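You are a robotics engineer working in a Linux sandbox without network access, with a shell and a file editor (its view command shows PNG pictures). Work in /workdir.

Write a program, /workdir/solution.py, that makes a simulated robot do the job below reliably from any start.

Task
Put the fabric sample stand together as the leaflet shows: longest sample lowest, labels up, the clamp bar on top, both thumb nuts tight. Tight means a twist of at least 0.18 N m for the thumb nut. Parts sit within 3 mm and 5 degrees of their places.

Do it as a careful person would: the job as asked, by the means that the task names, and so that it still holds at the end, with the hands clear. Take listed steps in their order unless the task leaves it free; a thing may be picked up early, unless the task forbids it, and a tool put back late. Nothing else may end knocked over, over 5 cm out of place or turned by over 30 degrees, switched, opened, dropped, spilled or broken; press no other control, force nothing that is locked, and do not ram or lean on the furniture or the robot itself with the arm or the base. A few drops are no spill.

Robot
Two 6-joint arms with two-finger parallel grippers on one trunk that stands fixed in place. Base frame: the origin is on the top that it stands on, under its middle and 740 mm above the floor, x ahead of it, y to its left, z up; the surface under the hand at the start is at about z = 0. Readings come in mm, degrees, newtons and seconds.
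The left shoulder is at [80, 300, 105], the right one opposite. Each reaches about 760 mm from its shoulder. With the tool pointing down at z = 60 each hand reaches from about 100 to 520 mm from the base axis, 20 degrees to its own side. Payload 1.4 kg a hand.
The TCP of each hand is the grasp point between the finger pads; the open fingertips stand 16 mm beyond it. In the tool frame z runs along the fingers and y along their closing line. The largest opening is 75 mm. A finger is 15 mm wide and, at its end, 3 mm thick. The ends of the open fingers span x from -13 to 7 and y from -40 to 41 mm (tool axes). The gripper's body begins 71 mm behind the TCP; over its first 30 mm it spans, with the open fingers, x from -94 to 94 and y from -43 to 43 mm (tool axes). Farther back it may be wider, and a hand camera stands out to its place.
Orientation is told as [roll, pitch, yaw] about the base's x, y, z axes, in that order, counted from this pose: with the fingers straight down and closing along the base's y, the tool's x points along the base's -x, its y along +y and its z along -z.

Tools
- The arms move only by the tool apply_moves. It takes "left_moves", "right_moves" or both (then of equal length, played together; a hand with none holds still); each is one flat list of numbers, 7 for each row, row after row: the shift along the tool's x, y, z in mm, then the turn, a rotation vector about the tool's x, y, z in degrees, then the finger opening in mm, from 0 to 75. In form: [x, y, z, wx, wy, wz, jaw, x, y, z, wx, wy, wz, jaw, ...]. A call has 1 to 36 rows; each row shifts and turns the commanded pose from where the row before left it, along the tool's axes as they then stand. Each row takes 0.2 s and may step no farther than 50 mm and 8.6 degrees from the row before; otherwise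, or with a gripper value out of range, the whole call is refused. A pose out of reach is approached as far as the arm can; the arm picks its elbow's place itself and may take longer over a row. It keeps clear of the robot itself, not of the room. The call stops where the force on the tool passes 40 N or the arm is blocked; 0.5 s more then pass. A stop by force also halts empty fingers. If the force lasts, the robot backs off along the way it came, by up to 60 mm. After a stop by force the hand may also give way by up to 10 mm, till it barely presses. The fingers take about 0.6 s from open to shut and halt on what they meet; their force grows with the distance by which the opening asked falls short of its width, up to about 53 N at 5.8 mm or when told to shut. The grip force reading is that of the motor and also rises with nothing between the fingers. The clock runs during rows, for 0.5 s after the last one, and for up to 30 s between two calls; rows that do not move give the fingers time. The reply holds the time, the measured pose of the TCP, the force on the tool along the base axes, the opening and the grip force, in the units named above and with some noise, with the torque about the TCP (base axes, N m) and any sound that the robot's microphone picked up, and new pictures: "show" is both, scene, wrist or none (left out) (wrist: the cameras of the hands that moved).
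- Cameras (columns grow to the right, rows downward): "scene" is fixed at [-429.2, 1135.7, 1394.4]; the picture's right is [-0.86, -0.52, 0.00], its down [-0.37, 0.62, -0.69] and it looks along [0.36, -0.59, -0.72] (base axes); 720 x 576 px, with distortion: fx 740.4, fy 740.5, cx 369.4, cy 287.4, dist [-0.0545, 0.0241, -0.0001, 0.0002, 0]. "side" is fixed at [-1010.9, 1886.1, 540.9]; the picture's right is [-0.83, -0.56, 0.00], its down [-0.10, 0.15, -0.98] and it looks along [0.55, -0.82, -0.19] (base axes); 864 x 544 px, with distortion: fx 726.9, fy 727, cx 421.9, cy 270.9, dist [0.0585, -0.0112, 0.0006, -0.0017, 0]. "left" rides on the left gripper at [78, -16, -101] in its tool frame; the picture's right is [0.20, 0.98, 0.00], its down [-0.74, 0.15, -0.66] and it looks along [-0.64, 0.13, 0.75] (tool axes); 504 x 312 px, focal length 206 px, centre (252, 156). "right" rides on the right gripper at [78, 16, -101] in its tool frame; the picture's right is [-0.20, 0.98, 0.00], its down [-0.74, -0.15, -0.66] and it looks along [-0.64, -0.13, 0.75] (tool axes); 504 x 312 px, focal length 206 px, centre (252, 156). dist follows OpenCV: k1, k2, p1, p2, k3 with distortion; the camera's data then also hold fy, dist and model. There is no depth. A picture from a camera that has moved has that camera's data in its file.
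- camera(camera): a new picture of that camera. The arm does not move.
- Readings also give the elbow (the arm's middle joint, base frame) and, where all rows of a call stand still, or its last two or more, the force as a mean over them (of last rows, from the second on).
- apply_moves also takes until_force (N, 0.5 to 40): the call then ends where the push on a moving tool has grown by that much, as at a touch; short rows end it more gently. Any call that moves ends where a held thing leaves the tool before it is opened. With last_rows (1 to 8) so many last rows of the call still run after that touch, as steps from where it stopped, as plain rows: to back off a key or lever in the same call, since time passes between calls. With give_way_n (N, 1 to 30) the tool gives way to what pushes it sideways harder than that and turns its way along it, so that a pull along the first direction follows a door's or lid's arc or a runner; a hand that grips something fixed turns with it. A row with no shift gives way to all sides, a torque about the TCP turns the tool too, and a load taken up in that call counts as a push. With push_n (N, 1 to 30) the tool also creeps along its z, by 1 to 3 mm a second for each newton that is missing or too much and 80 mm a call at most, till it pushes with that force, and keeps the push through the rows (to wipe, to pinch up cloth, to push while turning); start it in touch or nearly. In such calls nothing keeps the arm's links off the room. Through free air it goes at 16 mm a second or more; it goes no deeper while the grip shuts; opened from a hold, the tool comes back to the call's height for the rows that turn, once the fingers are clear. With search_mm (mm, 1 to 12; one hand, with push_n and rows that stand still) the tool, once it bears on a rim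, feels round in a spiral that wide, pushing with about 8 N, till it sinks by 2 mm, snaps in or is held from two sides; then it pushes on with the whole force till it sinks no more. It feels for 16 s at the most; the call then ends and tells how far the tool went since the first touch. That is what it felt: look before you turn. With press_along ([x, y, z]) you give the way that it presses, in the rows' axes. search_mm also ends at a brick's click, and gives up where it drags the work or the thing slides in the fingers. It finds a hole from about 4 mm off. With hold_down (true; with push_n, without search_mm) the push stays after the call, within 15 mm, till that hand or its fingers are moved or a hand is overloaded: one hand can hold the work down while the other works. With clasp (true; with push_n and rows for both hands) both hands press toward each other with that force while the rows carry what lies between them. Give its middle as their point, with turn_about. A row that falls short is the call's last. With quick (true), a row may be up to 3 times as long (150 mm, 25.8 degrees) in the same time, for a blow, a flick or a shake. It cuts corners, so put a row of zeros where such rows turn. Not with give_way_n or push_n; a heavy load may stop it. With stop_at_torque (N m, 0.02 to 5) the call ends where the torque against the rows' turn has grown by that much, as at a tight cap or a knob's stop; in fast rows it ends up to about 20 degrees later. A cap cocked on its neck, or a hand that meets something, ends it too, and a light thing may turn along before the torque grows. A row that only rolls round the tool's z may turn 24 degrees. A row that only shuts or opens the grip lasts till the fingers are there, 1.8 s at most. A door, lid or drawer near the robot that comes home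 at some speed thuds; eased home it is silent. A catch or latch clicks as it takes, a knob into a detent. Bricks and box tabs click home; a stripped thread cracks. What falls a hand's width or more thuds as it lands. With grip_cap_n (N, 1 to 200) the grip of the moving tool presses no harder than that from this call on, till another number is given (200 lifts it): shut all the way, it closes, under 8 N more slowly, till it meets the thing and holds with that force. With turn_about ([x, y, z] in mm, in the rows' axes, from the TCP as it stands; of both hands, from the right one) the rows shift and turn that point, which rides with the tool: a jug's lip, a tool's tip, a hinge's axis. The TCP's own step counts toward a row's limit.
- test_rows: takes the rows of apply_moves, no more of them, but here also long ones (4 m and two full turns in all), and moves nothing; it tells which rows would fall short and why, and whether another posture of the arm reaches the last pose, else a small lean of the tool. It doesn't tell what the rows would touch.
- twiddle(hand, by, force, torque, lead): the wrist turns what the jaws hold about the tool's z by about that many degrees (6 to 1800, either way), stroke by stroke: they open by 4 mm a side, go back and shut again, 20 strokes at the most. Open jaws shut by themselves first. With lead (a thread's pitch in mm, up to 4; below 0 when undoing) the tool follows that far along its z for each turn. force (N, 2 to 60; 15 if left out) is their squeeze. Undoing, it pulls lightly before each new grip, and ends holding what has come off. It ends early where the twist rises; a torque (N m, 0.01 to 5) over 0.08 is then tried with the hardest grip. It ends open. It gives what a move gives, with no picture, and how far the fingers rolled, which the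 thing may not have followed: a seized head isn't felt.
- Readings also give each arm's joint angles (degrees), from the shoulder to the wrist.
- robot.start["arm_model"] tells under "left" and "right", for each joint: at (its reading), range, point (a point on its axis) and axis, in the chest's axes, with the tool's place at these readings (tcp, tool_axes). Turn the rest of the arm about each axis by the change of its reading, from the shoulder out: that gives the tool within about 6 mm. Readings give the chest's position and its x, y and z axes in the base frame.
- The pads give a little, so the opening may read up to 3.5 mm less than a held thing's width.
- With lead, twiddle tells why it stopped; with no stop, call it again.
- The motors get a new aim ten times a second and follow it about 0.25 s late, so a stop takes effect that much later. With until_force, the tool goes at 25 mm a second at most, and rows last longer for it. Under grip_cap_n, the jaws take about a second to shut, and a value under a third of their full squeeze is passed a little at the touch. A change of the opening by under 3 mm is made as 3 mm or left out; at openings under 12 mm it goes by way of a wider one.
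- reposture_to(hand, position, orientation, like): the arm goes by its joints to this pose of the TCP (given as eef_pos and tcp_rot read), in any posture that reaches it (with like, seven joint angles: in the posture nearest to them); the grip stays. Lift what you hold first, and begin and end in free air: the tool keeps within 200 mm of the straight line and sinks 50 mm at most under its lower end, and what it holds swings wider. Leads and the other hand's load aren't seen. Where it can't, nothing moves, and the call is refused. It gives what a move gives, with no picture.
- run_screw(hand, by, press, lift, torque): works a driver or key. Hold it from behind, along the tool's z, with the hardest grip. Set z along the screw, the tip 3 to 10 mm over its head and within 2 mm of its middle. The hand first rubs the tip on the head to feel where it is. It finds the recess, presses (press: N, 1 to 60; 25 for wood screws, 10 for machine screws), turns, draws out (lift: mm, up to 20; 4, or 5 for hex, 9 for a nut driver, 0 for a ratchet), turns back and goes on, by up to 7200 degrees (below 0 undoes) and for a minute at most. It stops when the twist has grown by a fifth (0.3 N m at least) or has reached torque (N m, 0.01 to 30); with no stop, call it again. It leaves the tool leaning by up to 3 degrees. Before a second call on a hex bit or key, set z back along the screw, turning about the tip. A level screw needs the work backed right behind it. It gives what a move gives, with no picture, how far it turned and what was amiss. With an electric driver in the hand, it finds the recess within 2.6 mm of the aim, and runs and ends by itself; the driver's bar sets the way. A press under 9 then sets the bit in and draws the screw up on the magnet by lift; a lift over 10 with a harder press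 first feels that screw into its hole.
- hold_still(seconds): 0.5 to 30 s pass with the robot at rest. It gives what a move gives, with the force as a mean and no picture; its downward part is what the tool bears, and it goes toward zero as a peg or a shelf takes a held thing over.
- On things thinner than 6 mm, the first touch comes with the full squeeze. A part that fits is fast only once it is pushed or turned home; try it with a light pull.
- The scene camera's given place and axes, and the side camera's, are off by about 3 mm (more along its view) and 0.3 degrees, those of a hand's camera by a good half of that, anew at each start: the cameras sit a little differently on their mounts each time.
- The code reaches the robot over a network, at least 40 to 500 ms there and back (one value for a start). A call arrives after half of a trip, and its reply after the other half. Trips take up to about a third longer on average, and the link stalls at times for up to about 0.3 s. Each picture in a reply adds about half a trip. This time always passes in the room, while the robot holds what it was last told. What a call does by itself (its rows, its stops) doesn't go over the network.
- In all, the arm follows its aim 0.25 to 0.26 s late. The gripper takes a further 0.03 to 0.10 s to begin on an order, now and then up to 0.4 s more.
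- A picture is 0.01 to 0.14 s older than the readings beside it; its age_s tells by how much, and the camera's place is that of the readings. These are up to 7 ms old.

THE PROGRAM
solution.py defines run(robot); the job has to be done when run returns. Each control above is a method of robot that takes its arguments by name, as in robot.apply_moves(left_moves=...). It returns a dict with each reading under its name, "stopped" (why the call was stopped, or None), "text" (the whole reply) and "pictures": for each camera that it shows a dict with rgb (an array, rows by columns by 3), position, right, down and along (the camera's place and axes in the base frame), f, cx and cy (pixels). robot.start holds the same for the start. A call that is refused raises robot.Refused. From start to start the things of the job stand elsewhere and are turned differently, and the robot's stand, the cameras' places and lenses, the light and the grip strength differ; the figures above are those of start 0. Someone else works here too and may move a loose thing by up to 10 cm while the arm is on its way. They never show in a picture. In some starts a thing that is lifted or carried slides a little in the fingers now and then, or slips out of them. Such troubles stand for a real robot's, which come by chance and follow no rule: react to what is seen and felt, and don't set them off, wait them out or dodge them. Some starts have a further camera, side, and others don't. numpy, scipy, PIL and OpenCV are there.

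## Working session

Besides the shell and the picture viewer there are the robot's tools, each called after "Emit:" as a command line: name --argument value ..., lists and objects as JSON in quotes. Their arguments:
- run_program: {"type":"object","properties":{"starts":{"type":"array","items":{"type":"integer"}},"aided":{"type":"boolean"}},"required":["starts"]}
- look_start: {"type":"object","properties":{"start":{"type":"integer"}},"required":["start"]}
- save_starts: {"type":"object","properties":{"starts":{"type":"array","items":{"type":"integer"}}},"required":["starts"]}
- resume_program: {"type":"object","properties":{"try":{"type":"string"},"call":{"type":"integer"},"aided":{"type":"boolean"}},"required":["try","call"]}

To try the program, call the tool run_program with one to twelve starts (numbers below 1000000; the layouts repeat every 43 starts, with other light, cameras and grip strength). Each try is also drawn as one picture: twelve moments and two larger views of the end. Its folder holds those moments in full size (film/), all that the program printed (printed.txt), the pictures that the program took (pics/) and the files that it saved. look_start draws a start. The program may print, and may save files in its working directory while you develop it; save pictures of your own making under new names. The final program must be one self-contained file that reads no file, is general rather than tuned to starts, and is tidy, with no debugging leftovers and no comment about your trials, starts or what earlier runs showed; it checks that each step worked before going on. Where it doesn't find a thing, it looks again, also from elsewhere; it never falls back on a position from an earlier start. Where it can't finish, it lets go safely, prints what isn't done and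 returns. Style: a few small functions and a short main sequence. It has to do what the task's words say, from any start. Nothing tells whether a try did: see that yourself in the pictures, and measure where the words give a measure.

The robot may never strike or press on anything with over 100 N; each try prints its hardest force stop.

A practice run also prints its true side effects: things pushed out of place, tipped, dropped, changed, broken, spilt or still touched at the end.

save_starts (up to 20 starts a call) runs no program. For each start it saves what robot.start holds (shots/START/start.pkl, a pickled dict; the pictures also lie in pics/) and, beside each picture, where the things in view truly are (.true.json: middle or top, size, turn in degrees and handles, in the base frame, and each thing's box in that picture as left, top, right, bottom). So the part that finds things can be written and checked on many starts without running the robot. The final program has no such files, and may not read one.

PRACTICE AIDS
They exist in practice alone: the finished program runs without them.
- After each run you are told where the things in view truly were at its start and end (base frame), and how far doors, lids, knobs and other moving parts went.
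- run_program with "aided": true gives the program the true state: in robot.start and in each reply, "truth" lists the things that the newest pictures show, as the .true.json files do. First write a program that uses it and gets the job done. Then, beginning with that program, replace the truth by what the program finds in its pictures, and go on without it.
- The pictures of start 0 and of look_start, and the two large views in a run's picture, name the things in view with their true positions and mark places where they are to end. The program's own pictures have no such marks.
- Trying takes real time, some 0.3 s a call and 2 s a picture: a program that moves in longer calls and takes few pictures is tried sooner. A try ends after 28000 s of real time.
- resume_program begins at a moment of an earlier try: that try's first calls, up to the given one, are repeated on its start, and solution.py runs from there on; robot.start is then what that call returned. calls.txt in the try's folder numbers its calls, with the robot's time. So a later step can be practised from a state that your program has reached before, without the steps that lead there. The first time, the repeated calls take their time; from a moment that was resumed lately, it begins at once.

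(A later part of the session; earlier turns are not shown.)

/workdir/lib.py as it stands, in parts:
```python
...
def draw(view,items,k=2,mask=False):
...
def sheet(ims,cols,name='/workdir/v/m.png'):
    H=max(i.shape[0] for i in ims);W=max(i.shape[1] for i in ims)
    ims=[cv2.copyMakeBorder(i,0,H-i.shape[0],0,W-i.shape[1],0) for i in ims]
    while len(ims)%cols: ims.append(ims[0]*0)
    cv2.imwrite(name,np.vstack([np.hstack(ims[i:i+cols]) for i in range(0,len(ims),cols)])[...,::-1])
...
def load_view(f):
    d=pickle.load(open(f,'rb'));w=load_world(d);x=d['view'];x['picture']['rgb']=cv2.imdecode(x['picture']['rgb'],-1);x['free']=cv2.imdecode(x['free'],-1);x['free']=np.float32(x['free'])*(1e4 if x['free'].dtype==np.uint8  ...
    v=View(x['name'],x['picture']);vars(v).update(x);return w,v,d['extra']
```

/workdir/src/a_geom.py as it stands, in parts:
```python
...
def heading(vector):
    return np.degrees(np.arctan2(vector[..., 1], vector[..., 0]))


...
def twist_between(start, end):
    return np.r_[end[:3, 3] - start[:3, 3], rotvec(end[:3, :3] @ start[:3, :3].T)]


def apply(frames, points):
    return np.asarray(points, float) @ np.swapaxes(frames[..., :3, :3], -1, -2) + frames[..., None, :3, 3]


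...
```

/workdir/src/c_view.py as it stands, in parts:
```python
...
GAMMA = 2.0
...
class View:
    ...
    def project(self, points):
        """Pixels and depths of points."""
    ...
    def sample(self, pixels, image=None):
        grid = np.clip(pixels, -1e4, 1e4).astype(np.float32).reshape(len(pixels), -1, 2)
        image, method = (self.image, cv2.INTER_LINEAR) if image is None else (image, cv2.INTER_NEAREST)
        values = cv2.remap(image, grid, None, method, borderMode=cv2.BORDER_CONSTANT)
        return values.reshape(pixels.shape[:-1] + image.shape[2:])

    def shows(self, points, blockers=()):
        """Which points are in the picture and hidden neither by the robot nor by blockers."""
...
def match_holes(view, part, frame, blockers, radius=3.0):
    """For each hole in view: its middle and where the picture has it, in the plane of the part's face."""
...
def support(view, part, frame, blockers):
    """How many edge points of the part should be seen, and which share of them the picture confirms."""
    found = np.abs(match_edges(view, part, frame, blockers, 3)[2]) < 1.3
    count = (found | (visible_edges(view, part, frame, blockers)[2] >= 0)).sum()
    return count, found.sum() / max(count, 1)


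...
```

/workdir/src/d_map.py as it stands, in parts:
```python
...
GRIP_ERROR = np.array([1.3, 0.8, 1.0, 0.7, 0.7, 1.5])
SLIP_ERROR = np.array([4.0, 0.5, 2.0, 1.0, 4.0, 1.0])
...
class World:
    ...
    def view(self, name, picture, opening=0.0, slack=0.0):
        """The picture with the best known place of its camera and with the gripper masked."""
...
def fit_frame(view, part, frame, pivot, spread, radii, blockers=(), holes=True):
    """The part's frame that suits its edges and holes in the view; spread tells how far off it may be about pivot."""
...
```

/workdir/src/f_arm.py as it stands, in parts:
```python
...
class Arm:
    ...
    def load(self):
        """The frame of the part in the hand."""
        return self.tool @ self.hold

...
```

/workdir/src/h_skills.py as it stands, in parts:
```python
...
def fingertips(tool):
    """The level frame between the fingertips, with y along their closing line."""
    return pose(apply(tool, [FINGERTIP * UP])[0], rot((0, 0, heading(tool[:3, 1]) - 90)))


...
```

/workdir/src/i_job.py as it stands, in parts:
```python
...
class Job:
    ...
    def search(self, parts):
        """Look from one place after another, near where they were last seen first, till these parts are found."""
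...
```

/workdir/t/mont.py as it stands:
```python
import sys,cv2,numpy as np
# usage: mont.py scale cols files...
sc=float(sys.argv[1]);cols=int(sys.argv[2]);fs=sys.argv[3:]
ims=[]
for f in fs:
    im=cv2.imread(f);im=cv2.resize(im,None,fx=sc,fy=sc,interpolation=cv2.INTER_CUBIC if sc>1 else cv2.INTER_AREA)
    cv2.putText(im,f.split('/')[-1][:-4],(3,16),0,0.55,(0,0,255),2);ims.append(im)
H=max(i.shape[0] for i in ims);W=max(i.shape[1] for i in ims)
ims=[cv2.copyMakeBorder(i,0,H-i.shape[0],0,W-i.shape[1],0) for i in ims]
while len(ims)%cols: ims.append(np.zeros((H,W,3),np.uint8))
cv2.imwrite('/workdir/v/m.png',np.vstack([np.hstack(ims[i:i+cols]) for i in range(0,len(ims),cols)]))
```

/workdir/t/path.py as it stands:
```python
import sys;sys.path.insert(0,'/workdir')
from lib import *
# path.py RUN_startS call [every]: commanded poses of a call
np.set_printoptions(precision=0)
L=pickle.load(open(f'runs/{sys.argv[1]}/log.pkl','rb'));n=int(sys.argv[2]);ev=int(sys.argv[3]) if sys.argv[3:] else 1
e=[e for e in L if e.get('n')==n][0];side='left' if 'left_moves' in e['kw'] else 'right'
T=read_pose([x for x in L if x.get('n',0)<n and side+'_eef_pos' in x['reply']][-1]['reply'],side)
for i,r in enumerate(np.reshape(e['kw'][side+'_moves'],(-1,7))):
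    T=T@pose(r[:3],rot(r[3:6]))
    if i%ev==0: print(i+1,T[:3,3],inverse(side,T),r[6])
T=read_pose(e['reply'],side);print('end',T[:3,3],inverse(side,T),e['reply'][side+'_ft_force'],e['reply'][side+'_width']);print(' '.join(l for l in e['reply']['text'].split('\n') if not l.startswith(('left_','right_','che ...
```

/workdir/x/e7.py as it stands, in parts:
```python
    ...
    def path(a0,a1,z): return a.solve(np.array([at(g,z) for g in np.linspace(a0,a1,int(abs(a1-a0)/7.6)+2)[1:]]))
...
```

```bash
cd /workdir && export OMP_NUM_THREADS=1 OPENBLAS_NUM_THREADS=1; s(){ awk -v a=$2 -v b=$3 '{n=substr($1,2,length($1)-2)+0} n>=a&&n<=b' runs/031_start$1/dbg.txt | grep -v "open M" | cut -c1-${4:-190}; }; s 259 536 549; for n in 544 545 546 547; do python3 t/path.py 031_start259 $n | cut -c1-120; done; echo; s 295 288 303;  for n in 299 300 301 303; do python3 t/path.py 031_start295 $n| cut -c1-120; done
```

```text
[539] PLAN t=1616 second thumb nut [ 99.6 183.4   0.   -0.1] ('mount', 'right', 1.6, array([ -0.6,   1. ,   0. , -60. ]), 24, array([ 42. ,   0. ,  91.5, -75. ]))
[543]   obs right dcam 0.1 0.0 seco | lost 
[545]   obs right dcam 0.3 0.0 seco | lost 
[546] STOP None right hand out of reach, approached as far as the arm can: row 1 (row 1: the arm would meet the robot's body; short by 10.0 mm and 1.0 degrees) right joints allow a turn abou
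[547] STOP None right hand out of reach, approached as far as the arm can: row 1 (row 1: the arm would meet the robot's body; short by 20.0 mm and 1.0 degrees) right joints allow a turn abou
[547] TROUBLE the right arm was stopped
[549] PLAN t=1630 second thumb nut [ 99.3 183.    0.   -0. ] ('mount', 'right', 3.5, array([ -0.6,   1. ,   0. , -60. ]), 24, array([ 42. ,   0. ,  91.5, -75. ]))
1 [104. 186.  75.] [83. 38. 66. 55. 15. 37.] 44.6
2 [109. 184.  43.] [82. 38. 73. 48. 15. 37.] 44.6
3 [109. 184.  43.] [82. 38. 73. 48. 15. 37.] 44.6
4 [109. 184.  43.] [82. 38. 73. 48. 15. 37.] 44.6
5 [109. 184.  43.] [82. 38. 73. 48. 15. 37.] 44.6
end [104. 186.  52.] [83. 38. 71. 50. 16. 37.] [-0.3, 0.5, 0.3] 45.1
right joints allow a turn about the tool's z of: [0.0, -30.0]
1 [ 92. 188.  70.] [83. 36. 70. 51. 17. 36.] 44.6
2 [109. 185.  71.] [82. 36. 71. 51. 14. 33.] 44.6
3 [109. 185.  71.] [82. 36. 71. 51. 14. 33.] 44.6
4 [ 96. 186.  50.] [83. 38. 72. 49. 17. 36.] 44.6
5 [ 92. 186.  44.] [83. 38. 73. 48. 17. 37.] 44.6
6 [ 92. 186.  44.] [83. 38. 73. 48. 17. 37.] 44.6
end [102. 186.  52.] [83. 38. 71. 50. 16. 37.] [-0.4, 1.8, 0.7] 45.1
right hand out of reach, approached as far as the arm can: row 1 (row 1: the arm would meet the robot's body; short by 1
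1 [ 97. 186.  33.] [83. 39. 74. 47. 17. 38.] 44.6
2 [100. 185.  39.] [83. 39. 73. 48. 16. 36.] 44.6
3 [113. 184.  60.] [82. 37. 72. 49. 14. 33.] 44.6
4 [113. 184.  60.] [82. 37. 72. 49. 14. 33.] 44.6
5 [ 96. 187.  58.] [83. 37. 72. 49. 17. 36.] 44.6
6 [108. 185.  41.] [82. 39. 72. 49. 15. 37.] 44.6
end [102. 186.  52.] [83. 38. 71. 50. 16. 37.] [1.0, 1.2, 0.1] 45.1
right hand out of reach, approached as far as the arm can: row 1 (row 1: the arm would meet the robot's body; short by 2

[288]   tap [0.5 0. ] [ 1.   0.4 -9.7] hov z 9.3 rot [1.5 1.5 0.2] F [-1.1, 0.8, -0.6]
[288]  threaded left clamp bar [ 1.4 -0.  -1.2] q [-40.3  34.8  63.   65.2  15.7  37.8] load [434.8  19.   88.3   0.1] [([435.0, 20.0, 95.0], -89.0, 2)]
[290]  let go [435.2  18.4  74.5  -0.4] [433.4  19.   75.8  -0.1] [([436.0, 20.0, 81.0], -90.0, 1)]
[292] PLAN t=797 first thumb nut [125.5 241.5   0.   -0.2] ('drag', 'right', 12.5, array([ -0. ,  -0. ,  16.6, 173.3]), 25, array([159.5,  95.4,   0. ,  -0.2]))
[296]   obs right dcam 0.5 0.1 foot firs | lost 
[298]   obs right dcam 0.8 0.1 firs | lost 
[299]  over [ 0.7  0.2 23.4  0.   0.  -0.3] [125.6 241.1   0.   -0.1] [([544.0, 92.0, 9.0], -90.0, 0), ([127.0, 241.0, 9.0], -11.0, 0)]
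[300] STOP None right hand out of reach, approached as far as the arm can: row 1 (row 1: the arm would meet the robot's body; short by 4.0 mm and 0.0 degrees) right joints allow a turn about
[301] STOP None right hand out of reach, approached as far as the arm can: row 1 (row 1: the arm would meet the robot's body; short by 4.0 mm and 0.0 degrees) right joints allow a turn about
[301] TROUBLE the right arm was stopped
[303] STOP None right hand out of reach, approached as far as the arm can: row 1 (row 1: the arm would meet the robot's body; short by 8.0 mm and 1.0 degrees) right joints allow a turn about
1 [107. 235.  91.] [ 78.  37.  70.  45.   7. -81.] 0.0
2 [129. 237.  91.] [ 77.  37.  70.  45.   4. -86.] 0.0
3 [129. 237.  91.] [ 77.  37.  70.  45.   4. -86.] 0.0
4 [113. 241.  73.] [ 78.  39.  71.  42.   7. -83.] 0.0
5 [108. 241.  67.] [ 78.  39.  72.  41.   7. -81.] 0.0
6 [108. 241.  67.] [ 78.  39.  72.  41.   7. -81.] 0.0
end [117. 240.  66.] [ 78.  39.  73.  41.   6. -83.] [0.8, 0.8, 0.8] 0.0
right joints allow a turn about the tool's z of: [0.0, -20.0]
1 [117. 240.  61.] [ 78.  39.  73.  40.   6. -83.] 0.0
2 [117. 240.  57.] [ 78.  39.  74.  40.   6. -83.] 0.0
3 [116. 240.  52.] [ 78.  40.  74.  39.   6. -83.] 0.0
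4 [116. 240.  47.] [ 78.  40.  75.  38.   6. -83.] 0.0
5 [116. 239.  43.] [ 78.  40.  75.  38.   6. -83.] 0.0
6 [116. 239.  38.] [ 78.  41.  76.  37.   6. -83.] 0.0
7 [116. 239.  33.] [ 78.  41.  76.  36.   6. -83.] 0.0
8 [116. 239.  33.] [ 78.  41.  76.  36.   6. -83.] 0.0
end [116. 240.  66.] [ 78.  39.  73.  41.   6. -83.] [0.4, 1.0, 0.7] 0.0
right hand out of reach, approached as far as the arm can: row 1 (row 1: the arm would meet the robot's body; short by 4
1 [116. 240.  61.] [ 78.  39.  73.  40.   6. -83.] 0.0
2 [115. 240.  56.] [ 78.  39.  74.  40.   6. -83.] 0.0
3 [115. 240.  52.] [ 78.  40.  74.  39.   6. -83.] 0.0
4 [114. 240.  47.] [ 78.  40.  75.  38.   6. -82.] 0.0
5 [113. 239.  42.] [ 78.  40.  75.  38.   6. -82.] 0.0
6 [113. 239.  38.] [ 78.  41.  75.  37.   6. -82.] 0.0
7 [112. 239.  33.] [ 78.  41.  76.  37.   6. -82.] 0.0
8 [111. 238.  28.] [ 78.  41.  76.  36.   6. -82.] 0.0
9 [110. 238.  23.] [ 78.  42.  77.  36.   7. -82.] 0.0
10 [111. 238.  28.] [ 78.  42.  76.  36.   7. -82.] 0.0
11 [111. 238.  33.] [ 78.  41.  76.  37.   7. -82.] 0.0
12 [111. 239.  37.] [ 78.  41.  75.  38.   7. -82.] 0.0
13 [111. 239.  42.] [ 78.  41.  75.  38.   7. -82.] 0.0
14 [111. 239.  47.] [ 78.  40.  74.  39.   7. -82.] 0.0
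15 [111. 239.  51.] [ 78.  40.  74.  40.   7. -82.] 0.0
16 [111. 239.  56.] [ 78.  40.  73.  40.   7. -82.] 0.0
end [116. 240.  66.] [ 78.  39.  73.  41.   6. -83.] [0.7, 0.7, 1.2] 0.0
right hand out of reach, approached as far as the arm can: row 1 (row 1: the arm would meet the robot's body; short by 4
1 [114. 240.  78.] [ 78.  38.  71.  42.   6. -82.] 18.0
2 [111. 240.  89.] [ 78.  37.  70.  44.   7. -82.] 18.0
3 [111. 239. 101.] [ 78.  37.  68.  46.   7. -82.] 18.0
4 [111. 239. 109.] [ 78.  37.  66.  48.   7. -82.] 18.0
5 [111. 238. 117.] [ 78.  37.  65.  50.   7. -82.] 18.0
6 [111. 238. 117.] [ 78.  37.  65.  50.   7. -82.] 18.0
end [115. 240.  66.] [ 78.  39.  73.  41.   6. -82.] [0.6, 0.1, 0.5] 18.0
right hand out of reach, approached as far as the arm can: row 1 (row 1: the arm would meet the robot's body; short by 8Traceback (most recent call last):
  File "/workdir/t/path.py", line 8, in <module>
    for i,r in enumerate(np.reshape(e['kw'][side+'_moves'],(-1,7))):
                                    ~~~~~~~^^^^^^^^^^^^^^^
KeyError: 'right_moves'
```

```bash
cd /workdir && export OMP_NUM_THREADS=1 OPENBLAS_NUM_THREADS=1; cat > t/s.sh <<'E'
#!/bin/bash
# s.sh RUN_startS from to [width]
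awk -v a=$2 -v b=$3 '{n=substr($1,2,length($1)-2)+0} n>=a&&n<=b' /workdir/runs/$1/dbg.txt | grep -v "open M" | sed 's/  */ /g; s/\[ /[/g; s/\. / /g' | cut -c1-${4:-170}
E
chmod +x t/s.sh
t/s.sh 031_start276 90 104; python3 t/path.py 031_start276 99 | cut -c1-100; python3 -c "
import pickle;L=pickle.load(open('runs/031_start276/log.pkl','rb'));print([e for e in L if e.get('n')==99][0]['reply']['left_joint angles'])"; t/s.sh 031_start298 99 109; python3 t/path.py 031_start298 106 | cut -c1-100
```

```text
[91] REPLACE green sample [4.6 53.7 0.1]
[91] obs right dcam 1.0 0.2 gree red | lost 
[91] TROUBLE the green sample has been moved
[93] PLAN t=387 green sample [170.9 178.1 0 80.3] ('mount', 'right', 1.9, array([30.7, 0 , 0 , 180 ]), 24, array([18 , 0 , 35.8, 0 ]))
[95] obs right dcam 1.3 0.2 gree red | lost 
[97] obs right dcam 0.8 0.1 gree red | lost 
[98] over [0.5 -0.3 11.7 -0.1 0.2 -0.2] [170.7 178.3 0 80.3] [([173.0, 179.0, 4.0], -10.0, 0)]
[99] STOP None right hand out of reach, approached as far as the arm can: row 1 (row 1: the arm would meet the other arm; short by 7.0 mm and 0.0 degrees) right joints al
[100] STOP None right hand out of reach, approached as far as the arm can: row 1 (row 1: the arm would meet the other arm; short by 24.0 mm and 2.0 degrees) right joints 
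[100] TROUBLE the right arm was stopped
[102] PLAN t=399 green sample [170.7 178.3 0 80.3] ('mount', 'right', 2.2, array([-6.1, 0 , 0 , 180 ]), 33, array([18 , 0 , 35.8, 0 ]))
[104] obs right dcam 1.0 0.2 gree red | lost 
1 [171. 215.  34.] [78. 45. 64. 44. -1.  2.] 68.0
2 [171. 215.  29.] [78. 45. 65. 43. -1.  2.] 68.0
3 [171. 215.  24.] [78. 45. 66. 42. -1.  2.] 68.0
4 [171. 215.  24.] [78. 45. 66. 42. -1.  2.] 68.0
end [171. 215.  40.] [78. 45. 63. 46. -1.  2.] [0.4, 0.9, 0.1] 69.8
right hand out of reach, approached as far as the arm can: row 1 (row 1: the arm would meet the othe
[-20.2, -18.6, 0.0, 119.1, 61.5, 89.4, -0.4]
[100] PLAN t=392 green sample [129.5 156.5 0 68.7] ('mount', 'right', 2.1, array([-18.4, 0 , 0 , 180 ]), 15, array([18 , 0 , 35.8, 0 ]))
[102] obs right dcam 0.9 0.2 gree red seco | lost 
[104] obs right dcam 0.5 0.1 gree red seco | lost 
[105] over [0.3 0.8 19.1 0.5 -0.1 -0.2] [129.4 156.4 0 68.7] [([130.0, 158.0, 4.0], -22.0, 0)]
[106] STOP None right hand out of reach, approached as far as the arm can: row 5 (row 5: the arm would meet the robot's body; short by 5.0 mm and 0.0 degrees) right joint
[107] STOP None right hand out of reach, approached as far as the arm can: row 1 (row 1: the arm would meet the robot's body; short by 20.0 mm and 2.0 degrees) right join
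[107] TROUBLE the right arm was stopped
[109] PLAN t=411 green sample [129.4 156.4 0 68.7] ('lay', 'left', 2.9, array([-6.1, 0 , 0 , -0 ]), 8, array([140., -50., 0., 100.]))
1 [121. 143.  42.] [ 82.  35.  78.  51.  -3. -13.] 68.0
2 [121. 143.  37.] [ 82.  35.  79.  50.  -3. -13.] 68.0
3 [121. 143.  33.] [ 82.  35.  79.  49.  -3. -13.] 68.0
4 [121. 143.  28.] [ 82.  35.  80.  48.  -3. -13.] 68.0
5 [121. 143.  24.] [ 82.  36.  80.  48.  -3. -13.] 68.0
6 [121. 143.  24.] [ 82.  36.  80.  48.  -3. -13.] 68.0
end [121. 144.  29.] [ 82.  35.  79.  49.  -3. -13.] [-0.5, 0.3, 1.4] 69.8
right hand out of reach, approached as far as the arm can: row 5 (row 5: the arm would meet the robo
```

```bash
cd /workdir && t/s.sh 031_start262 205 222; echo; t/s.sh 031_start284 130 146; echo; t/s.sh 031_start296 124 140; echo;  t/s.sh 031_start296 264 282; echo;  t/s.sh 031_start296 305 322;  echo; t/s.sh 031_start270 136 152
```

```text
[206] obs right dcam 0.7 0.1 grey | lost 
[207] over [1.2 -0.8 15.5 0.2 -0.3 0.1] [330.6 -397.5 0 -176.7] [([331.0, -396.0, 4.0], 93.0, 0)]
[209] grip 48.8 59.9 tip [331.4 -398.8 1.7] F [1.8, -1.8, 9.2] M [0.21, 0.16, -0.05]
[210] held d [1.1 -0.5 0.3 0.3 0 0.1] [40 0.7] holes 2 tip [0.2 -0.4 1.6] load [331.8 -399 0.3 -176.6] [([331.0, -398.0, 4.0], 93.0, 0)]
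[212] STOP stopped in row 8 (right hand): the held thing left the tool; the commanded pose is now the measured one right joints allow a turn about the tool's z of: [150.0
[212] TROUBLE the right arm was stopped
[217] obs right dcam 0.2 0.0 foot beig seco | lost grey
[218] obs scene dcam 0.4 0.0 foot beig grey clam firs seco | lost 
[218] PLAN t=638 grey sample [297.1 -214 0 -134.5] ('lay', 'right', 2.9, array([0., 0., 0., -0.]), 0, array([190., -125., 0., -100.]))
[220] obs right dcam 0.2 0.1 foot grey | lost 
[222] obs right dcam 0.4 0.1 beig grey | lost 

[131] obs right dcam 1.0 0.2 gree red | lost grey
[132] over [0.3 0.5 17.1 0.2 -0.1 -0 ] [141.7 50.5 0 100.4] [([145.0, 50.0, 4.0], 10.0, 0)]
[134] grip 48.9 53.0 tip [137.9 69.6 2.7] F [1.2, -0.6, 8.1] M [-0.16, 0.04, -0.03]
[135] held d [1.1 1.1 -0.5 -0.2 0.5 0.9] [39 0.7] holes 2 tip [18.4 -1.3 3.2] load [139.9 51.4 -0.5 101.2] [([145.0, 50.0, 4.0], 10.0, 0)]
[137] STOP stopped in row 4 (right hand): the held thing left the tool; the commanded pose is now the measured one right joints allow a turn about the tool's z of: [150.0
[137] TROUBLE the right arm was stopped
[144] obs left dcam 0.2 0.3 foot teal red clam firs | lost gree grey
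[145] obs scene dcam 0.0 0.0 foot teal yell red beig clam firs seco | lost gree grey

[125] obs left dcam 0.8 0.2 gree | lost 
[126] over [-0.1 -0.4 12.9 -0.2 0.2 -0.1] [217.4 298.4 0 -111.8] [([218.0, 297.0, 4.0], 158.0, 0)]
[128] grip 48.8 56.9 tip [218.5 303.3 2 ] F [0.1, 1.1, 8.1] M [0.25, -0.24, 0.02]
[129] held d [0.6 0.2 -0.2 -0.3 -0.1 0.3] [44 0.8] holes 1 tip [-4.5 0.1 2.2] load [217.4 299.1 -0.2 -111.6] [([217.0, 298.0, 4.0], 159.0, 0)]
[131] STOP stopped in row 4 (left hand): the held thing left the tool; the commanded pose is now the measured one left joints allow a turn about the tool's z of: [170.0, 
[131] TROUBLE the left arm was stopped
[136] obs left dcam 0.2 0.1 red firs seco | lost gree
[137] obs scene dcam 0.1 0.0 foot teal gree yell red beig? grey firs seco | lost 
[137] PLAN t=445 green sample [223.2 289.5 0 -119.9] ('lay', 'left', 3.0, array([-6.1, 0 , 0 , -0 ]), 16, array([140., 50., 0., 100.]))
[139] obs left dcam 0.2 0.2 gree red | lost 

[265] obs right dcam 0.3 0.1 beig | lost 
[266] over [1.4 0.5 16 0 -0.2 0 ] [337.8 -500.5 0 -76.4] [([339.0, -501.0, 4.0], -166.0, 0)]
[268] grip 48.8 56.6 tip [335.4 -498.7 -0.3] F [-0.7, 1.3, 6.3] M [-0.09, 0.05, -0.04]
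[269] held d [0.2 -0.1 -0.4 0.2 -0.1 0.5] [51 0.8] holes 2 tip [-2 0.1 -0.3] load [336.2 -501.1 -0.4 -75.9] [([338.0, -501.0, 4.0], -166.0, 0)]
[271] STOP stopped in row 4 (right hand): the held thing left the tool; the commanded pose is now the measured one right joints allow a turn about the tool's z of: [90.0,
[271] TROUBLE the right arm was stopped
[276] obs right dcam 0.1 0.0 foot red beig | lost 
[277] obs scene dcam 0.1 0.0 beig grey firs seco | lost 
[277] PLAN t=732 beige sample [354.1 -481.2 0 -69.4] ('mount', 'right', 0.3, array([0., 0., 0., 180.]), 15, array([49.5, 0 , 59.8, 0 ]))
[279] obs right dcam 0.3 0.1 beig | lost 
[281] obs right dcam 0.1 0.0 beig | lost 
[282] over [0.1 0.2 15.8 -0.1 -0.3 0.2] [353.9 -481.4 0 -69.5] [([356.0, -481.0, 4.0], -159.0, 0)]

[306] grip 48.8 57.3 tip [148.7 -431.7 0.7] F [-2.6, -2.4, 7.4] M [-0.08, 0.0, -0.07]
[307] held d [-0.5 -0.3 1.1 0.1 -0.3 0.4] [29 1.] holes 2 tip [23.6 0.1 -1 ] load [145.3 -408.7 1.1 -81.9] [([146.0, -409.0, 5.0], -172.0, 0)]
[310] held d [1.9 -0.3 -12.4 -0.1 -15.4 0.2] [34 1.] holes 2 tip [24.4 0.2 5.1] load [292.1 -451.6 25.7 -39.4] [([294.0, -451.0, 30.0], -129.0, 17)]
[310] obs right dcam 0.0 0.0 | lost 
[312] let go [302.8 -459.6 -3 -40.1] [302.8 -459.6 -3 -40.1] [([305.0, -459.0, 4.0], -130.0, 1)]
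[313] STOP stopped in row 1 (right hand): the force on the tool passed its limit at 40 N (the readings are from after the stop); the commanded pose is now the measured on
[313] TROUBLE the right arm was stopped
[317] HELD-BAD d [-0.1 -0.6 2 -0 0.5 0.1] [49 0.1] holes 0 tip [24.4 0.8 3.4] load [316.7 -475.5 40.5 40 ] [([305.0, -459.0, 4.0], -130.0, 0)]
[317] TROUBLE the grey sample doesn't show in the hand as it should
[319] let go [314.2 -476.8 3.4 40.8] [314.2 -476.8 3.4 40.8] [([305.0, -459.0, 4.0], -130.0, 0)]
[321] PLAN t=803 grey sample [314.2 -476.8 0 40.8] ('mount', 'right', 0.5, array([-12.5, 0 , 0 , 180 ]), 15, array([60 , 0 , 67.8, 0 ]))

[136] PLAN t=471 beige sample [616.4 -164.8 0 -37.5] ('lay', 'right', 6.0, array([-12.1, 0 , 0 , 180 ]), 33, array([415., 0., 0., 0.]))
[140] obs right dcam 1.9 0.4 beig | lost 
[142] obs right dcam 2.0 0.3 beig | lost 
[145] STOP stopped in row 7 (right hand): the force on the tool passed its limit at 40 N (the readings are from after the stop); the commanded pose is now the measured on
[145] TROUBLE the right arm was stopped
[147] PLAN t=500 beige sample [617.2 -164 0 -37.4] ('lay', 'right', 8.5, array([-12.1, 0 , 0 , 180 ]), 33, array([415., 0., 0., 0.]))
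[149] obs right dcam 1.1 0.1 beig | lost 
[151] obs right dcam 0.7 0.1 beig | lost 
[152] over [-1.2 1.3 17.4 -0 -0.2 0.1] [617.4 -163.9 0 -37.3] [([620.0, -164.0, 4.0], -127.0, 0)]
```

```bash
cd /workdir && export OMP_NUM_THREADS=1 OPENBLAS_NUM_THREADS=1; for n in 143 144 145; do python3 t/path.py 031_start270 $n | cut -c1-100; done; for n in 308 309 311 312 313; do python3 t/path.py 031_start296 $n 3 | grep -v "joints allow" | cut -c1-100; done; t/s.sh 031_start296 296 305; t/s.sh 031_start270 290 335 | grep -B6 -A3 "HELD-BAD"
```

```text
1 [ 597. -149.   37.] [ 21.  67.  21.  73. -28. -53.] 68.0
2 [ 615. -157.   45.] [ 19.  68.  20.  71. -30. -57.] 68.0
3 [ 615. -157.   45.] [ 19.  68.  20.  71. -30. -57.] 68.0
4 [ 596. -148.   27.] [ 20.  68.  22.  73. -27. -54.] 68.0
5 [ 591. -146.   19.] [ 21.  68.  23.  73. -27. -53.] 68.0
6 [ 591. -146.   19.] [ 21.  68.  23.  73. -27. -53.] 68.0
end [ 599. -153.   25.] [ 20.  68.  24.  71. -28. -54.] [-0.7, 0.1, 1.0] 68.1
right joints allow a turn about the tool's z of: [60.0, 0.0]
1 [ 605. -155.   42.] [ 20.  66.  23.  71. -30. -56.] 68.0
2 [ 621. -164.   50.] [ 19.  66.  23.  68. -31. -58.] 68.0
3 [ 621. -164.   50.] [ 19.  66.  23.  68. -31. -58.] 68.0
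4 [ 603. -155.   32.] [ 20.  67.  23.  71. -29. -55.] 68.0
5 [ 598. -153.   24.] [ 20.  68.  23.  72. -28. -54.] 68.0
6 [ 598. -153.   24.] [ 20.  68.  23.  72. -28. -54.] 68.0
end [ 597. -153.   22.] [ 20.  70.  19.  74. -28. -54.] [-2.3, -0.4, 0.0] 68.1
right joints allow a turn about the tool's z of: [60.0, 0.0]
1 [ 609. -148.   52.] [ 20.  66.  21.  71. -28. -54.] 68.0
2 [ 624. -163.   67.] [ 19.  66.  20.  70. -31. -58.] 68.0
3 [ 624. -163.   67.] [ 19.  66.  20.  70. -31. -58.] 68.0
4 [ 615. -158.   49.] [ 19.  67.  20.  71. -30. -57.] 68.0
5 [ 604. -154.   31.] [ 20.  69.  20.  73. -29. -55.] 68.0
6 [ 599. -152.   23.] [ 20.  70.  20.  73. -28. -54.] 68.0
7 [ 599. -152.   23.] [ 20.  70.  20.  73. -28. -54.] 68.0
end [ 603. -156.   18.] [ 20.  69.  22.  71. -29. -55.] [-2.1, 0.7, 2.4] 67.9
right joints allow a turn about the tool's z of: [60.0, 0.0] stops so far: 1, the hardest at 40 N st
1 [ 146. -439.   31.] [-65.   4. 127.  63.   3. -13.] 0.0
4 [ 146. -439.   64.] [-65.   0. 123.  71.   3. -13.] 0.0
end [ 145. -436.   57.] [-65.   1. 124.  70.   4. -13.] [0.8, -0.3, -1.4] 48.8
1 [ 166. -451.   60.] [-60.   7. 117.  71.   3. -11.] 0.0
4 [ 246. -476.   57.] [-45.  23.  98.  75.   1.  -6.] 0.0
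7 [ 306. -472.   44.] [-35.  33.  85.  78.  -0.  -2.] 0.0
end [ 310. -469.   56.] [-34.  31.  85.  78.   0.  -2.] [-0.4, 1.7, -1.3] 48.8
1 [ 312. -468.   47.] [-35.  37.  80.  82.   2.  -2.] 0.0
4 [ 333. -484.   13.] [-36.  50.  68.  86.   3.  -2.] 0.0
end [ 325. -482.   21.] [-36.  49.  68.  89.   2.  -2.] [-3.3, 2.7, 2.1] 48.8
1 [ 317. -477.   19.] [-36.  49.  70.  89.   2.  -2.] 0.0
4 [ 311. -472.    9.] [-36.  51.  71.  89.   2.  -2.] 0.0
end [ 325. -482.   20.] [-36.  50.  68.  89.   2.  -2.] [3.7, -2.6, 12.7] 48.8
1 [ 325. -482.   20.] [-36.  50.  68.  89.   2.  -2.] 70.0
end [ 323. -479.   18.] [-36.  50.  68.  89.   2.  -2.] [-0.7, 0.6, 0.4] 66.7
[297] let go [411.3 -78.4 61 0.7] [412.8 -79.4 59.8 -0 ] [([414.0, -80.0, 64.0], -89.0, 0)]
[299] PLAN t=769 grey sample [146.3 -409 0 -82.1] ('lay', 'right', 3.0, array([25., 0., 0., 180.]), 16, array([290., -450., 0., -40.]))
[301] obs right dcam 1.4 0.3 grey | lost 
[303] obs right dcam 0.3 0.0 grey | lost 
[304] over [-0.4 -0.5 14.6 0.1 0 -0 ] [146.4 -409 0 -82.3] [([148.0, -409.0, 4.0], -172.0, 0)]
```

```bash
cd /workdir && python3 - <<'E'
import re,glob,numpy as np
for f in sorted(glob.glob('runs/02[79]*/dbg.txt')+glob.glob('runs/031*/dbg.txt')):
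    L=open(f).read().split('\n')
    for i,l in enumerate(L):
        m=re.search(r'(held|HELD-BAD) d \[(.*?)\]',l)
        if m:
            d=np.array(m[2].split(),float)
            first='grip' in L[i-1]
            if m[1]!='held' or (not first and (np.abs(d[:3]).max()>3 or np.abs(d[3:]).max()>3)): print(f[5:17],l.split()[0],m[1][:6],'first'*first,d.round().astype(int).tolist(),re.search(r'\] \[(.*?)\] holes (\d)',l).groups())
E
```

```text
027_start147 [186] HELD-B first [0, 0, 0, 0, 0, 0] ('18.   0.1', '0')
027_start147 [197] HELD-B first [0, 0, 0, 0, 0, 0] ('18.   0.2', '0')
027_start147 [208] HELD-B first [0, 0, 0, 0, 0, 0] ('18.   0.4', '0')
027_start147 [219] HELD-B first [0, 0, 0, 0, 0, 0] ('18.   0.3', '0')
027_start147 [230] HELD-B first [0, 0, 0, 0, 0, 0] ('18.   0.2', '0')
027_start147 [241] HELD-B first [-1, 0, 0, 0, 0, 0] ('18.   0.4', '0')
027_start147 [252] HELD-B first [-1, 0, -1, 0, 0, 0] ('16.   0.1', '0')
027_start147 [263] HELD-B first [-1, 0, 0, 0, 0, 0] ('15.   0.1', '0')
029_start233 [114] HELD-B first [3, 0, -1, 0, 1, 0] ('41.  1.', '2')
031_start259 [106] held  [1, 0, 0, -1, -8, 1] ('44.  1.', '2')
031_start264 [73] held  [-2, 1, -7, 3, 22, 2] ('52.   0.9', '2')
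031_start270 [231] HELD-B first [0, 2, 0, 1, -1, 5] ('37.   0.3', '1')
031_start286 [159] held  [-3, 0, 0, 0, -2, -1] ('36.   0.9', '1')
031_start286 [266] HELD-B  [-11, 3, 8, 1, -3, 6] ('29.   0.4', '0')
031_start292 [122] HELD-B first [1, 0, 0, 0, 0, 0] ('28.   0.9', '0')
031_start296 [94] held  [0, 0, -2, 0, -4, 0] ('40.  1.', '2')
031_start296 [310] held  [2, 0, -12, 0, -15, 0] ('34.  1.', '2')
031_start296 [317] HELD-B  [0, -1, 2, 0, 0, 0] ('49.   0.1', '0')
```

```bash
cd /workdir && python3 t/mont.py 0.5 3 runs/031_start270/d0231.jpg runs/031_start292/d0122.jpg runs/031_start286/d0266.jpg; t/s.sh 031_start286 255 275; t/s.sh 031_start270 226 240
```

```text
[255] PLAN t=713 clamp bar [189.6 -49.1 0 60.3] ('mount', 'right', 0.3, array([-13., 0., 0., 180.]), 15, array([71 , 0 , 75.8, 0 ]))
[257] obs right dcam 0.5 0.2 foot clam firs seco | lost 
[259] obs right dcam 0.4 0.1 foot clam firs seco | lost 
[260] over [0.3 0.5 17.7 -0.1 0.1 -0 ] [189.4 -47.7 0 61.4] [([192.0, -46.0, 5.0], -29.0, 0)]
[262] grip 48.9 52.9 tip [182.3 -59.5 0.7] F [0.0, -1.0, 10.5] M [-0.14, -0.14, -0.07]
[263] held d [0.6 0.8 0.2 -0.1 0.2 -0.3] [38 0.9] holes 2 tip [-14.5 -0.8 0.8] load [188.6 -46.6 0.2 61.2] [([192.0, -46.0, 5.0], -29.0, 0)]
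[266] HELD-BAD d [-10.8 2.6 8 0.7 -2.8 5.7] [29 0.4] holes 0 tip [-4.3 -2.9 -6.9] load [422.4 -286.3 119.7 5.2] [([434.0, -288.0, 116.0], -91.0, 1)]
[266] TROUBLE the clamp bar doesn't show in the hand as it should
[270] held d [-2 -0.1 0.7 0.6 -1.9 1.4] [31 0.7] holes 1 tip [-12.5 -0.3 0.5] load [436.9 -299.2 40 1.9] [([439.0, -297.0, 44.0], -89.0, 0)]
[270] obs right dcam 0.2 0.1 foot grey | lost 
[272] let go [442.3 -300.4 0.1 -0.2] [442.3 -300.4 0.1 -0.2] [([445.0, -300.0, 6.0], -92.0, 1)]
[274] PLAN t=749 clamp bar [442.3 -300.4 0 -0.2] ('mount', 'right', 0.3, array([-26., 0., 0., 180.]), 15, array([71 , 0 , 75.8, 0 ]))
[227] obs left dcam 0.4 0.0 foot clam | lost 
[228] over [0.1 -1.3 17.1 0.1 0 -0.1] [281.6 -16.1 0 90 ] [([284.0, -15.0, 5.0], 180.0, 0)]
[230] grip 48.9 56.0 tip [281 10.4 1.3] F [-1.0, 0.0, 5.8] M [0.02, 0.07, -0.08]
[231] HELD-BAD d [-0.3 2.5 0.1 0.8 -1 5.3] [37 0.3] holes 1 tip [25.8 0.1 1.3] load [282.4 -15.8 0.1 95.2] [([282.0, -16.0, 5.0], -179.0, 0)]
[231] TROUBLE the fingers didn't close on the clamp bar as they should
[234] PLAN t=696 clamp bar [281.6 -16.1 0 90 ] ('mount', 'left', 1.3, array([0., 0., 0., -0.]), 15, array([71 , 0 , 75.8, 180 ]))
[236] obs left dcam 1.1 0.2 clam | lost 
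[238] obs left dcam 1.1 0.1 clam | lost 
[239] over [0.7 -0.8 19.6 -0.1 -0.3 -0.2] [281.4 -16.3 0 90.2] [([282.0, -16.0, 5.0], -179.0, 0)]
```

View /workdir/v/m.png

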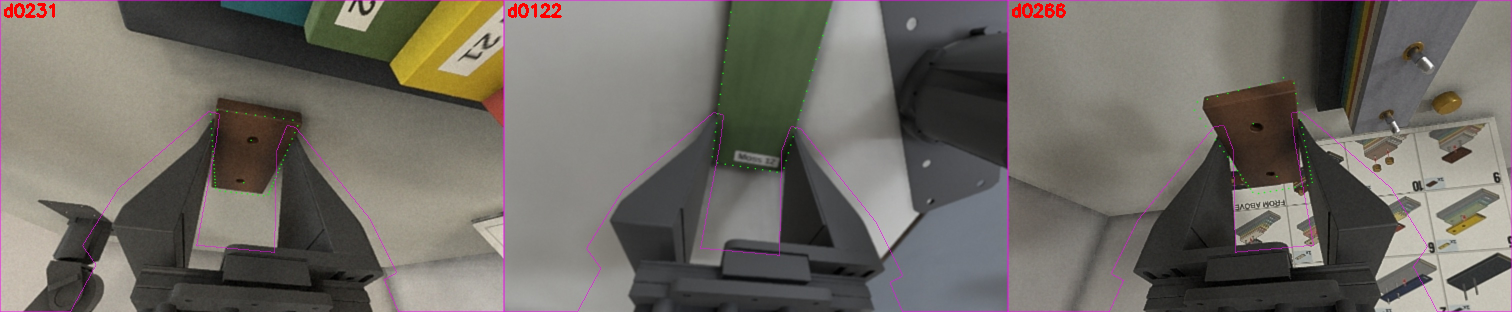

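```bash
cd /workdir && export OMP_NUM_THREADS=1 OPENBLAS_NUM_THREADS=1; cat > t/hb.py <<'E'
import sys;sys.path.insert(0,'/workdir')
from lib import *
np.set_printoptions(precision=1)
ims=[]
for f,sp in (('031_start270/h0231',GRIP_ERROR),('031_start286/h0266',SLIP_ERROR),('029_start233/h0114',GRIP_ERROR)):
    w,v,x=load_view(f'runs/{f}.pkl');p=w.parts[x['part']];F=x['expected'];tips=fingertips(v.tool)
    D=lambda G:np.kron(np.eye(2),tips[:3,:3].T)@twist_between(F,G)
    print(f,support(v,p,F,[]),[(b-a) for a,b in match_holes(v,p,F,[],6)])
    for radii in ((4,),(4,3),(4,3,2,2)):
        G=fit_frame(v,p,F,tips,sp,radii);print('  ',D(G),support(v,p,G,[]),[norm(b-a).round(1) for a,b in match_holes(v,p,G,[],6)])
    im=draw(v,[(p,F)],3,True)[150:750,450:1050];ims.append(im)
sheet(ims,3)
E
python3 t/hb.py
```

```text
031_start270/h0231 (np.int64(27), np.float64(0.8518518518518519)) [array([ 4.2, -1. ,  0. ]), array([-1.4,  5.4,  0. ])]
   [ 0.1  0.7 -0.1  0.1 -0.1  1.8] (np.int64(32), np.float64(0.96875)) [np.float64(3.0), np.float64(5.3)]
   [ 0.2  0.9 -0.2  0.  -0.2  2.1] (np.int64(33), np.float64(0.9393939393939394)) [np.float64(2.6), np.float64(5.3)]
   [ 0.2  1.1 -0.   0.1 -0.3  2.5] (np.int64(33), np.float64(0.7272727272727273)) [np.float64(2.2), np.float64(5.4)]
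031_start286/h0266 (np.int64(29), np.float64(0.7931034482758621)) [array([-4.4, -2.5,  0.1]), array([ 0.4,  1.5, -0. ])]
   [-0.9  0.2  0.1  0.  -0.5  1.2] (np.int64(29), np.float64(0.7931034482758621)) [np.float64(3.5), np.float64(1.3)]
   [-1.3  0.4  0.2  0.1 -1.   1.6] (np.int64(29), np.float64(0.5862068965517241)) [np.float64(2.9), np.float64(1.3)]
   [-2.5  0.6  0.7 -0.  -2.2  2.2] (np.int64(30), np.float64(0.5333333333333333)) [np.float64(1.5), np.float64(2.2)]
029_start233/h0114 (np.int64(40), np.float64(1.0)) [array([-0.6,  3.3,  0. ]), array([ 0.2, -1. ,  0. ])]
   [ 1.5 -0.1 -0.4  0.1  0.4 -0.1] (np.int64(40), np.float64(0.975)) [np.float64(2.7), np.float64(0.7)]
   [ 2.2 -0.1 -0.5  0.1  0.6 -0.2] (np.int64(40), np.float64(1.0)) [np.float64(2.6), np.float64(0.6)]
   [ 3.  -0.2 -0.8  0.2  0.7 -0.3] (np.int64(40), np.float64(1.0)) [np.float64(2.4), np.float64(0.4)]
```

View /workdir/v/m.png

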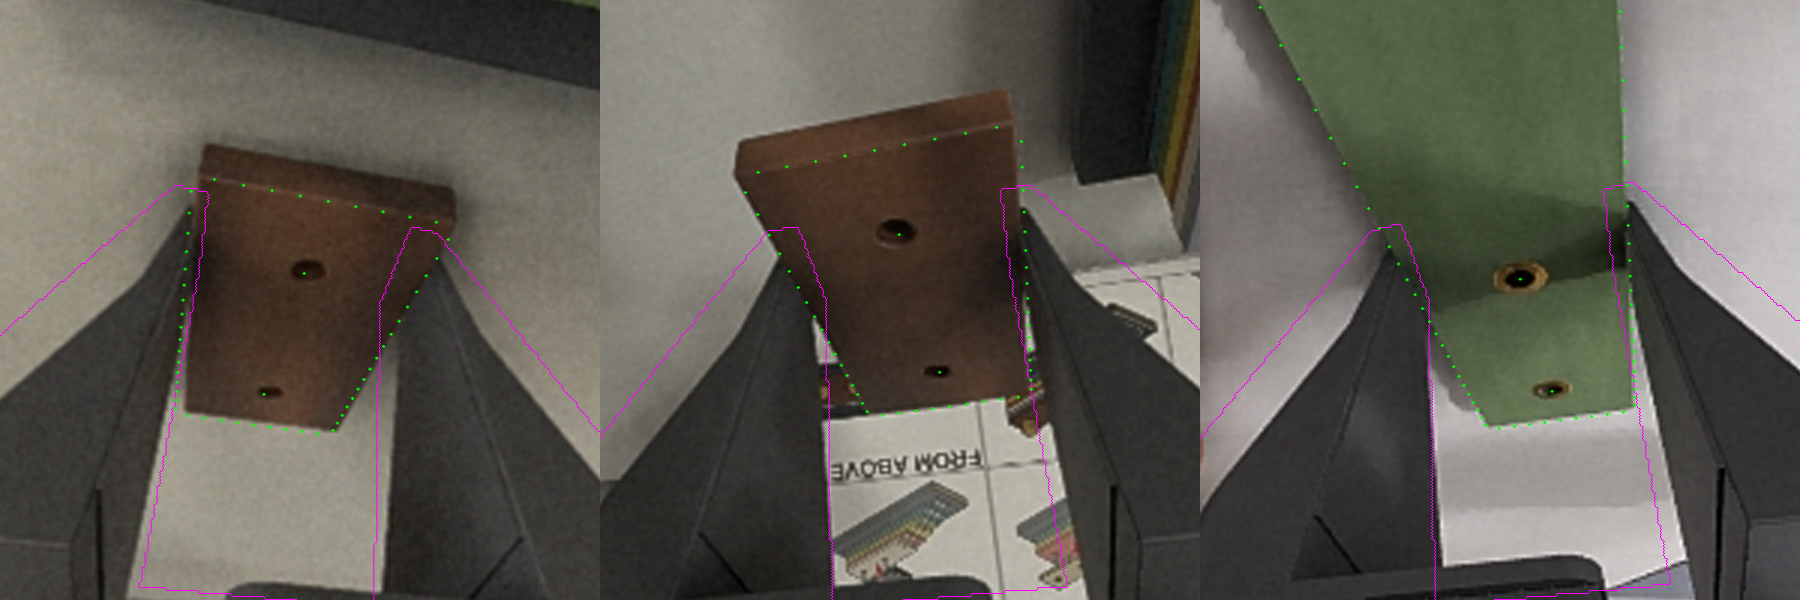

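```bash
cd /workdir && export OMP_NUM_THREADS=1 OPENBLAS_NUM_THREADS=1; cat > t/hole.py <<'E'
import sys;sys.path.insert(0,'/workdir')
from lib import *
import lib
np.set_printoptions(precision=2)
def ring(view,part,frame,blockers,radius=3.0,R=(4.5,2.2),K=0.5,dbg=None):
    steps = np.arange(-14, 14.1, 0.5)
    flat = np.stack(np.meshgrid(steps, steps, [0]), -1)[:, :, 0]
    rim, turn = norm(flat, axis=-1), np.exp(2j * np.radians(heading(flat)))
    kernel = (turn * np.exp(-((rim - R[0]) / R[1])**4))[12:-12, 12:-12]
    found=[]
    for hole in part.open_holes:
        points = apply(frame, hole + flat)
        if not view.shows(points[rim < 9], blockers).all(): continue
        patch = cv2.GaussianBlur(view.sample(view.project(points)[0])**(1 / GAMMA),(0,0),1)
        down, right = np.gradient(patch, axis=(0, 1))
        slope = right + 1j * down
        size = norm(slope, axis=-1)
        edges = (slope**2).sum(-1) / (size**2 + (K * np.percentile(size[rim<9], 90))**2)
        score = sum(cv2.filter2D(part_(edges), -1, part_(kernel)) for part_ in (np.real, np.imag)) / abs(kernel).sum()
        score[rim > 7] = 0
        weight = np.maximum(score - 0.8 * score.max(), 0)
        middle = (flat * weight[..., None]).sum((0, 1)) / (weight.sum()+1e-9)
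        if dbg is not None: dbg.append((score.max(),patch,middle))
        if norm(middle) < radius and score.max()>.1: found.append(apply(frame, [hole, hole + middle]))
    return found
if __name__=='__main__':
  V=[]
  for f in sorted(glob.glob('runs/031*/h*.pkl')+glob.glob('runs/029*/h*.pkl')):
    w,v,x=load_view(f);p=w.parts[x['part']]
    if p.kind=='nut': continue
    F=fit_frame(v,p,x['expected'],fingertips(v.tool),GRIP_ERROR,(4,3,2,2),holes=False);V.append((f,v,p,F))
  def stat(name,fn):
    for kind in ('sample','bar'):
        D=[];n=0
        for f,v,p,F in V:
            if p.kind!=kind: continue
            h=fn(v,p,F);n+=len(h)
            if len(h)==2: D.append(np.array([(b-a)@F[:3,:2] for a,b in h]))
        D=np.array(D);e=D[:,0]-D[:,1];print(name,kind,n,'mean',D.mean(0).ravel(),'sd',D.std(0).ravel(),'diff p50/90/99',np.percentile(norm(e,axis=1),[50,90,99]))
  stat('old',lambda v,p,F:match_holes(v,p,F,[],6))
  for R in ((4.5,2.2),(4,1.5),(5,3),(3.8,2.2)):
    for K in (.5,1.5): stat(f'{R}{K}',lambda v,p,F:ring(v,p,F,[],6,R,K))
E
python3 t/hole.py
```

```text
old sample 577 mean [ 0.04  0.11 -0.07 -0.  ] sd [1.03 0.46 0.85 0.61] diff p50/90/99 [0.77 1.95 5.01]
old bar 69 mean [-1.04 -0.4   0.86  0.43] sd [1.28 1.   1.02 1.25] diff p50/90/99 [1.35 6.01 8.61]
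(4.5, 2.2)0.5 sample 580 mean [-0.2   0.03  0.19 -0.02] sd [0.75 0.32 0.89 0.57] diff p50/90/99 [0.77 1.59 3.43]
(4.5, 2.2)0.5 bar 72 mean [-0.47  0.21  0.26 -0.08] sd [0.33 0.35 0.43 0.38] diff p50/90/99 [0.82 1.24 1.57]
(4.5, 2.2)1.5 sample 560 mean [-0.23 -0.04  0.27 -0.06] sd [0.78 0.31 0.77 0.41] diff p50/90/99 [0.79 1.61 2.62]
(4.5, 2.2)1.5 bar 70 mean [-0.41  0.13  0.23 -0.13] sd [0.31 0.33 0.42 0.4 ] diff p50/90/99 [0.78 1.16 1.47]
(4, 1.5)0.5 sample 579 mean [-0.3  -0.05  0.15  0.05] sd [0.9  0.41 0.94 0.78] diff p50/90/99 [1.05 2.17 3.57]
(4, 1.5)0.5 bar 72 mean [-0.48  0.14  0.25 -0.03] sd [0.34 0.35 0.43 0.4 ] diff p50/90/99 [0.89 1.19 1.47]
(4, 1.5)1.5 sample 570 mean [-0.32 -0.13  0.15  0.04] sd [0.95 0.39 0.89 0.72] diff p50/90/99 [1.09 2.16 3.13]
(4, 1.5)1.5 bar 72 mean [-0.44  0.1   0.24 -0.07] sd [0.31 0.33 0.41 0.4 ] diff p50/90/99 [0.8  1.11 1.4 ]
(5, 3)0.5 sample 580 mean [-0.12  0.03  0.19 -0.03] sd [0.68 0.27 0.83 0.46] diff p50/90/99 [0.61 1.47 3.57]
(5, 3)0.5 bar 72 mean [-0.5   0.27  0.23 -0.1 ] sd [0.35 0.37 0.46 0.38] diff p50/90/99 [0.86 1.35 1.58]
(5, 3)1.5 sample 538 mean [-0.16 -0.03  0.26 -0.06] sd [0.7  0.29 0.67 0.34] diff p50/90/99 [0.65 1.32 2.17]
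(5, 3)1.5 bar 26 mean [-0.43  0.15  0.35 -0.05] sd [0.2  0.5  0.24 0.41] diff p50/90/99 [1.13 1.26 1.31]
(3.8, 2.2)0.5 sample 580 mean [-0.23  0.01  0.14  0.06] sd [0.82 0.35 0.96 0.74] diff p50/90/99 [0.93 1.85 3.94]
(3.8, 2.2)0.5 bar 72 mean [-0.53  0.23  0.25 -0.01] sd [0.36 0.37 0.45 0.39] diff p50/90/99 [0.94 1.27 1.57]
(3.8, 2.2)1.5 sample 567 mean [-0.24 -0.03  0.16  0.05] sd [0.86 0.33 0.89 0.64] diff p50/90/99 [0.93 1.8  3.68]
(3.8, 2.2)1.5 bar 72 mean [-0.5   0.2   0.23 -0.02] sd [0.34 0.35 0.45 0.39] diff p50/90/99 [0.85 1.23 1.49]
```

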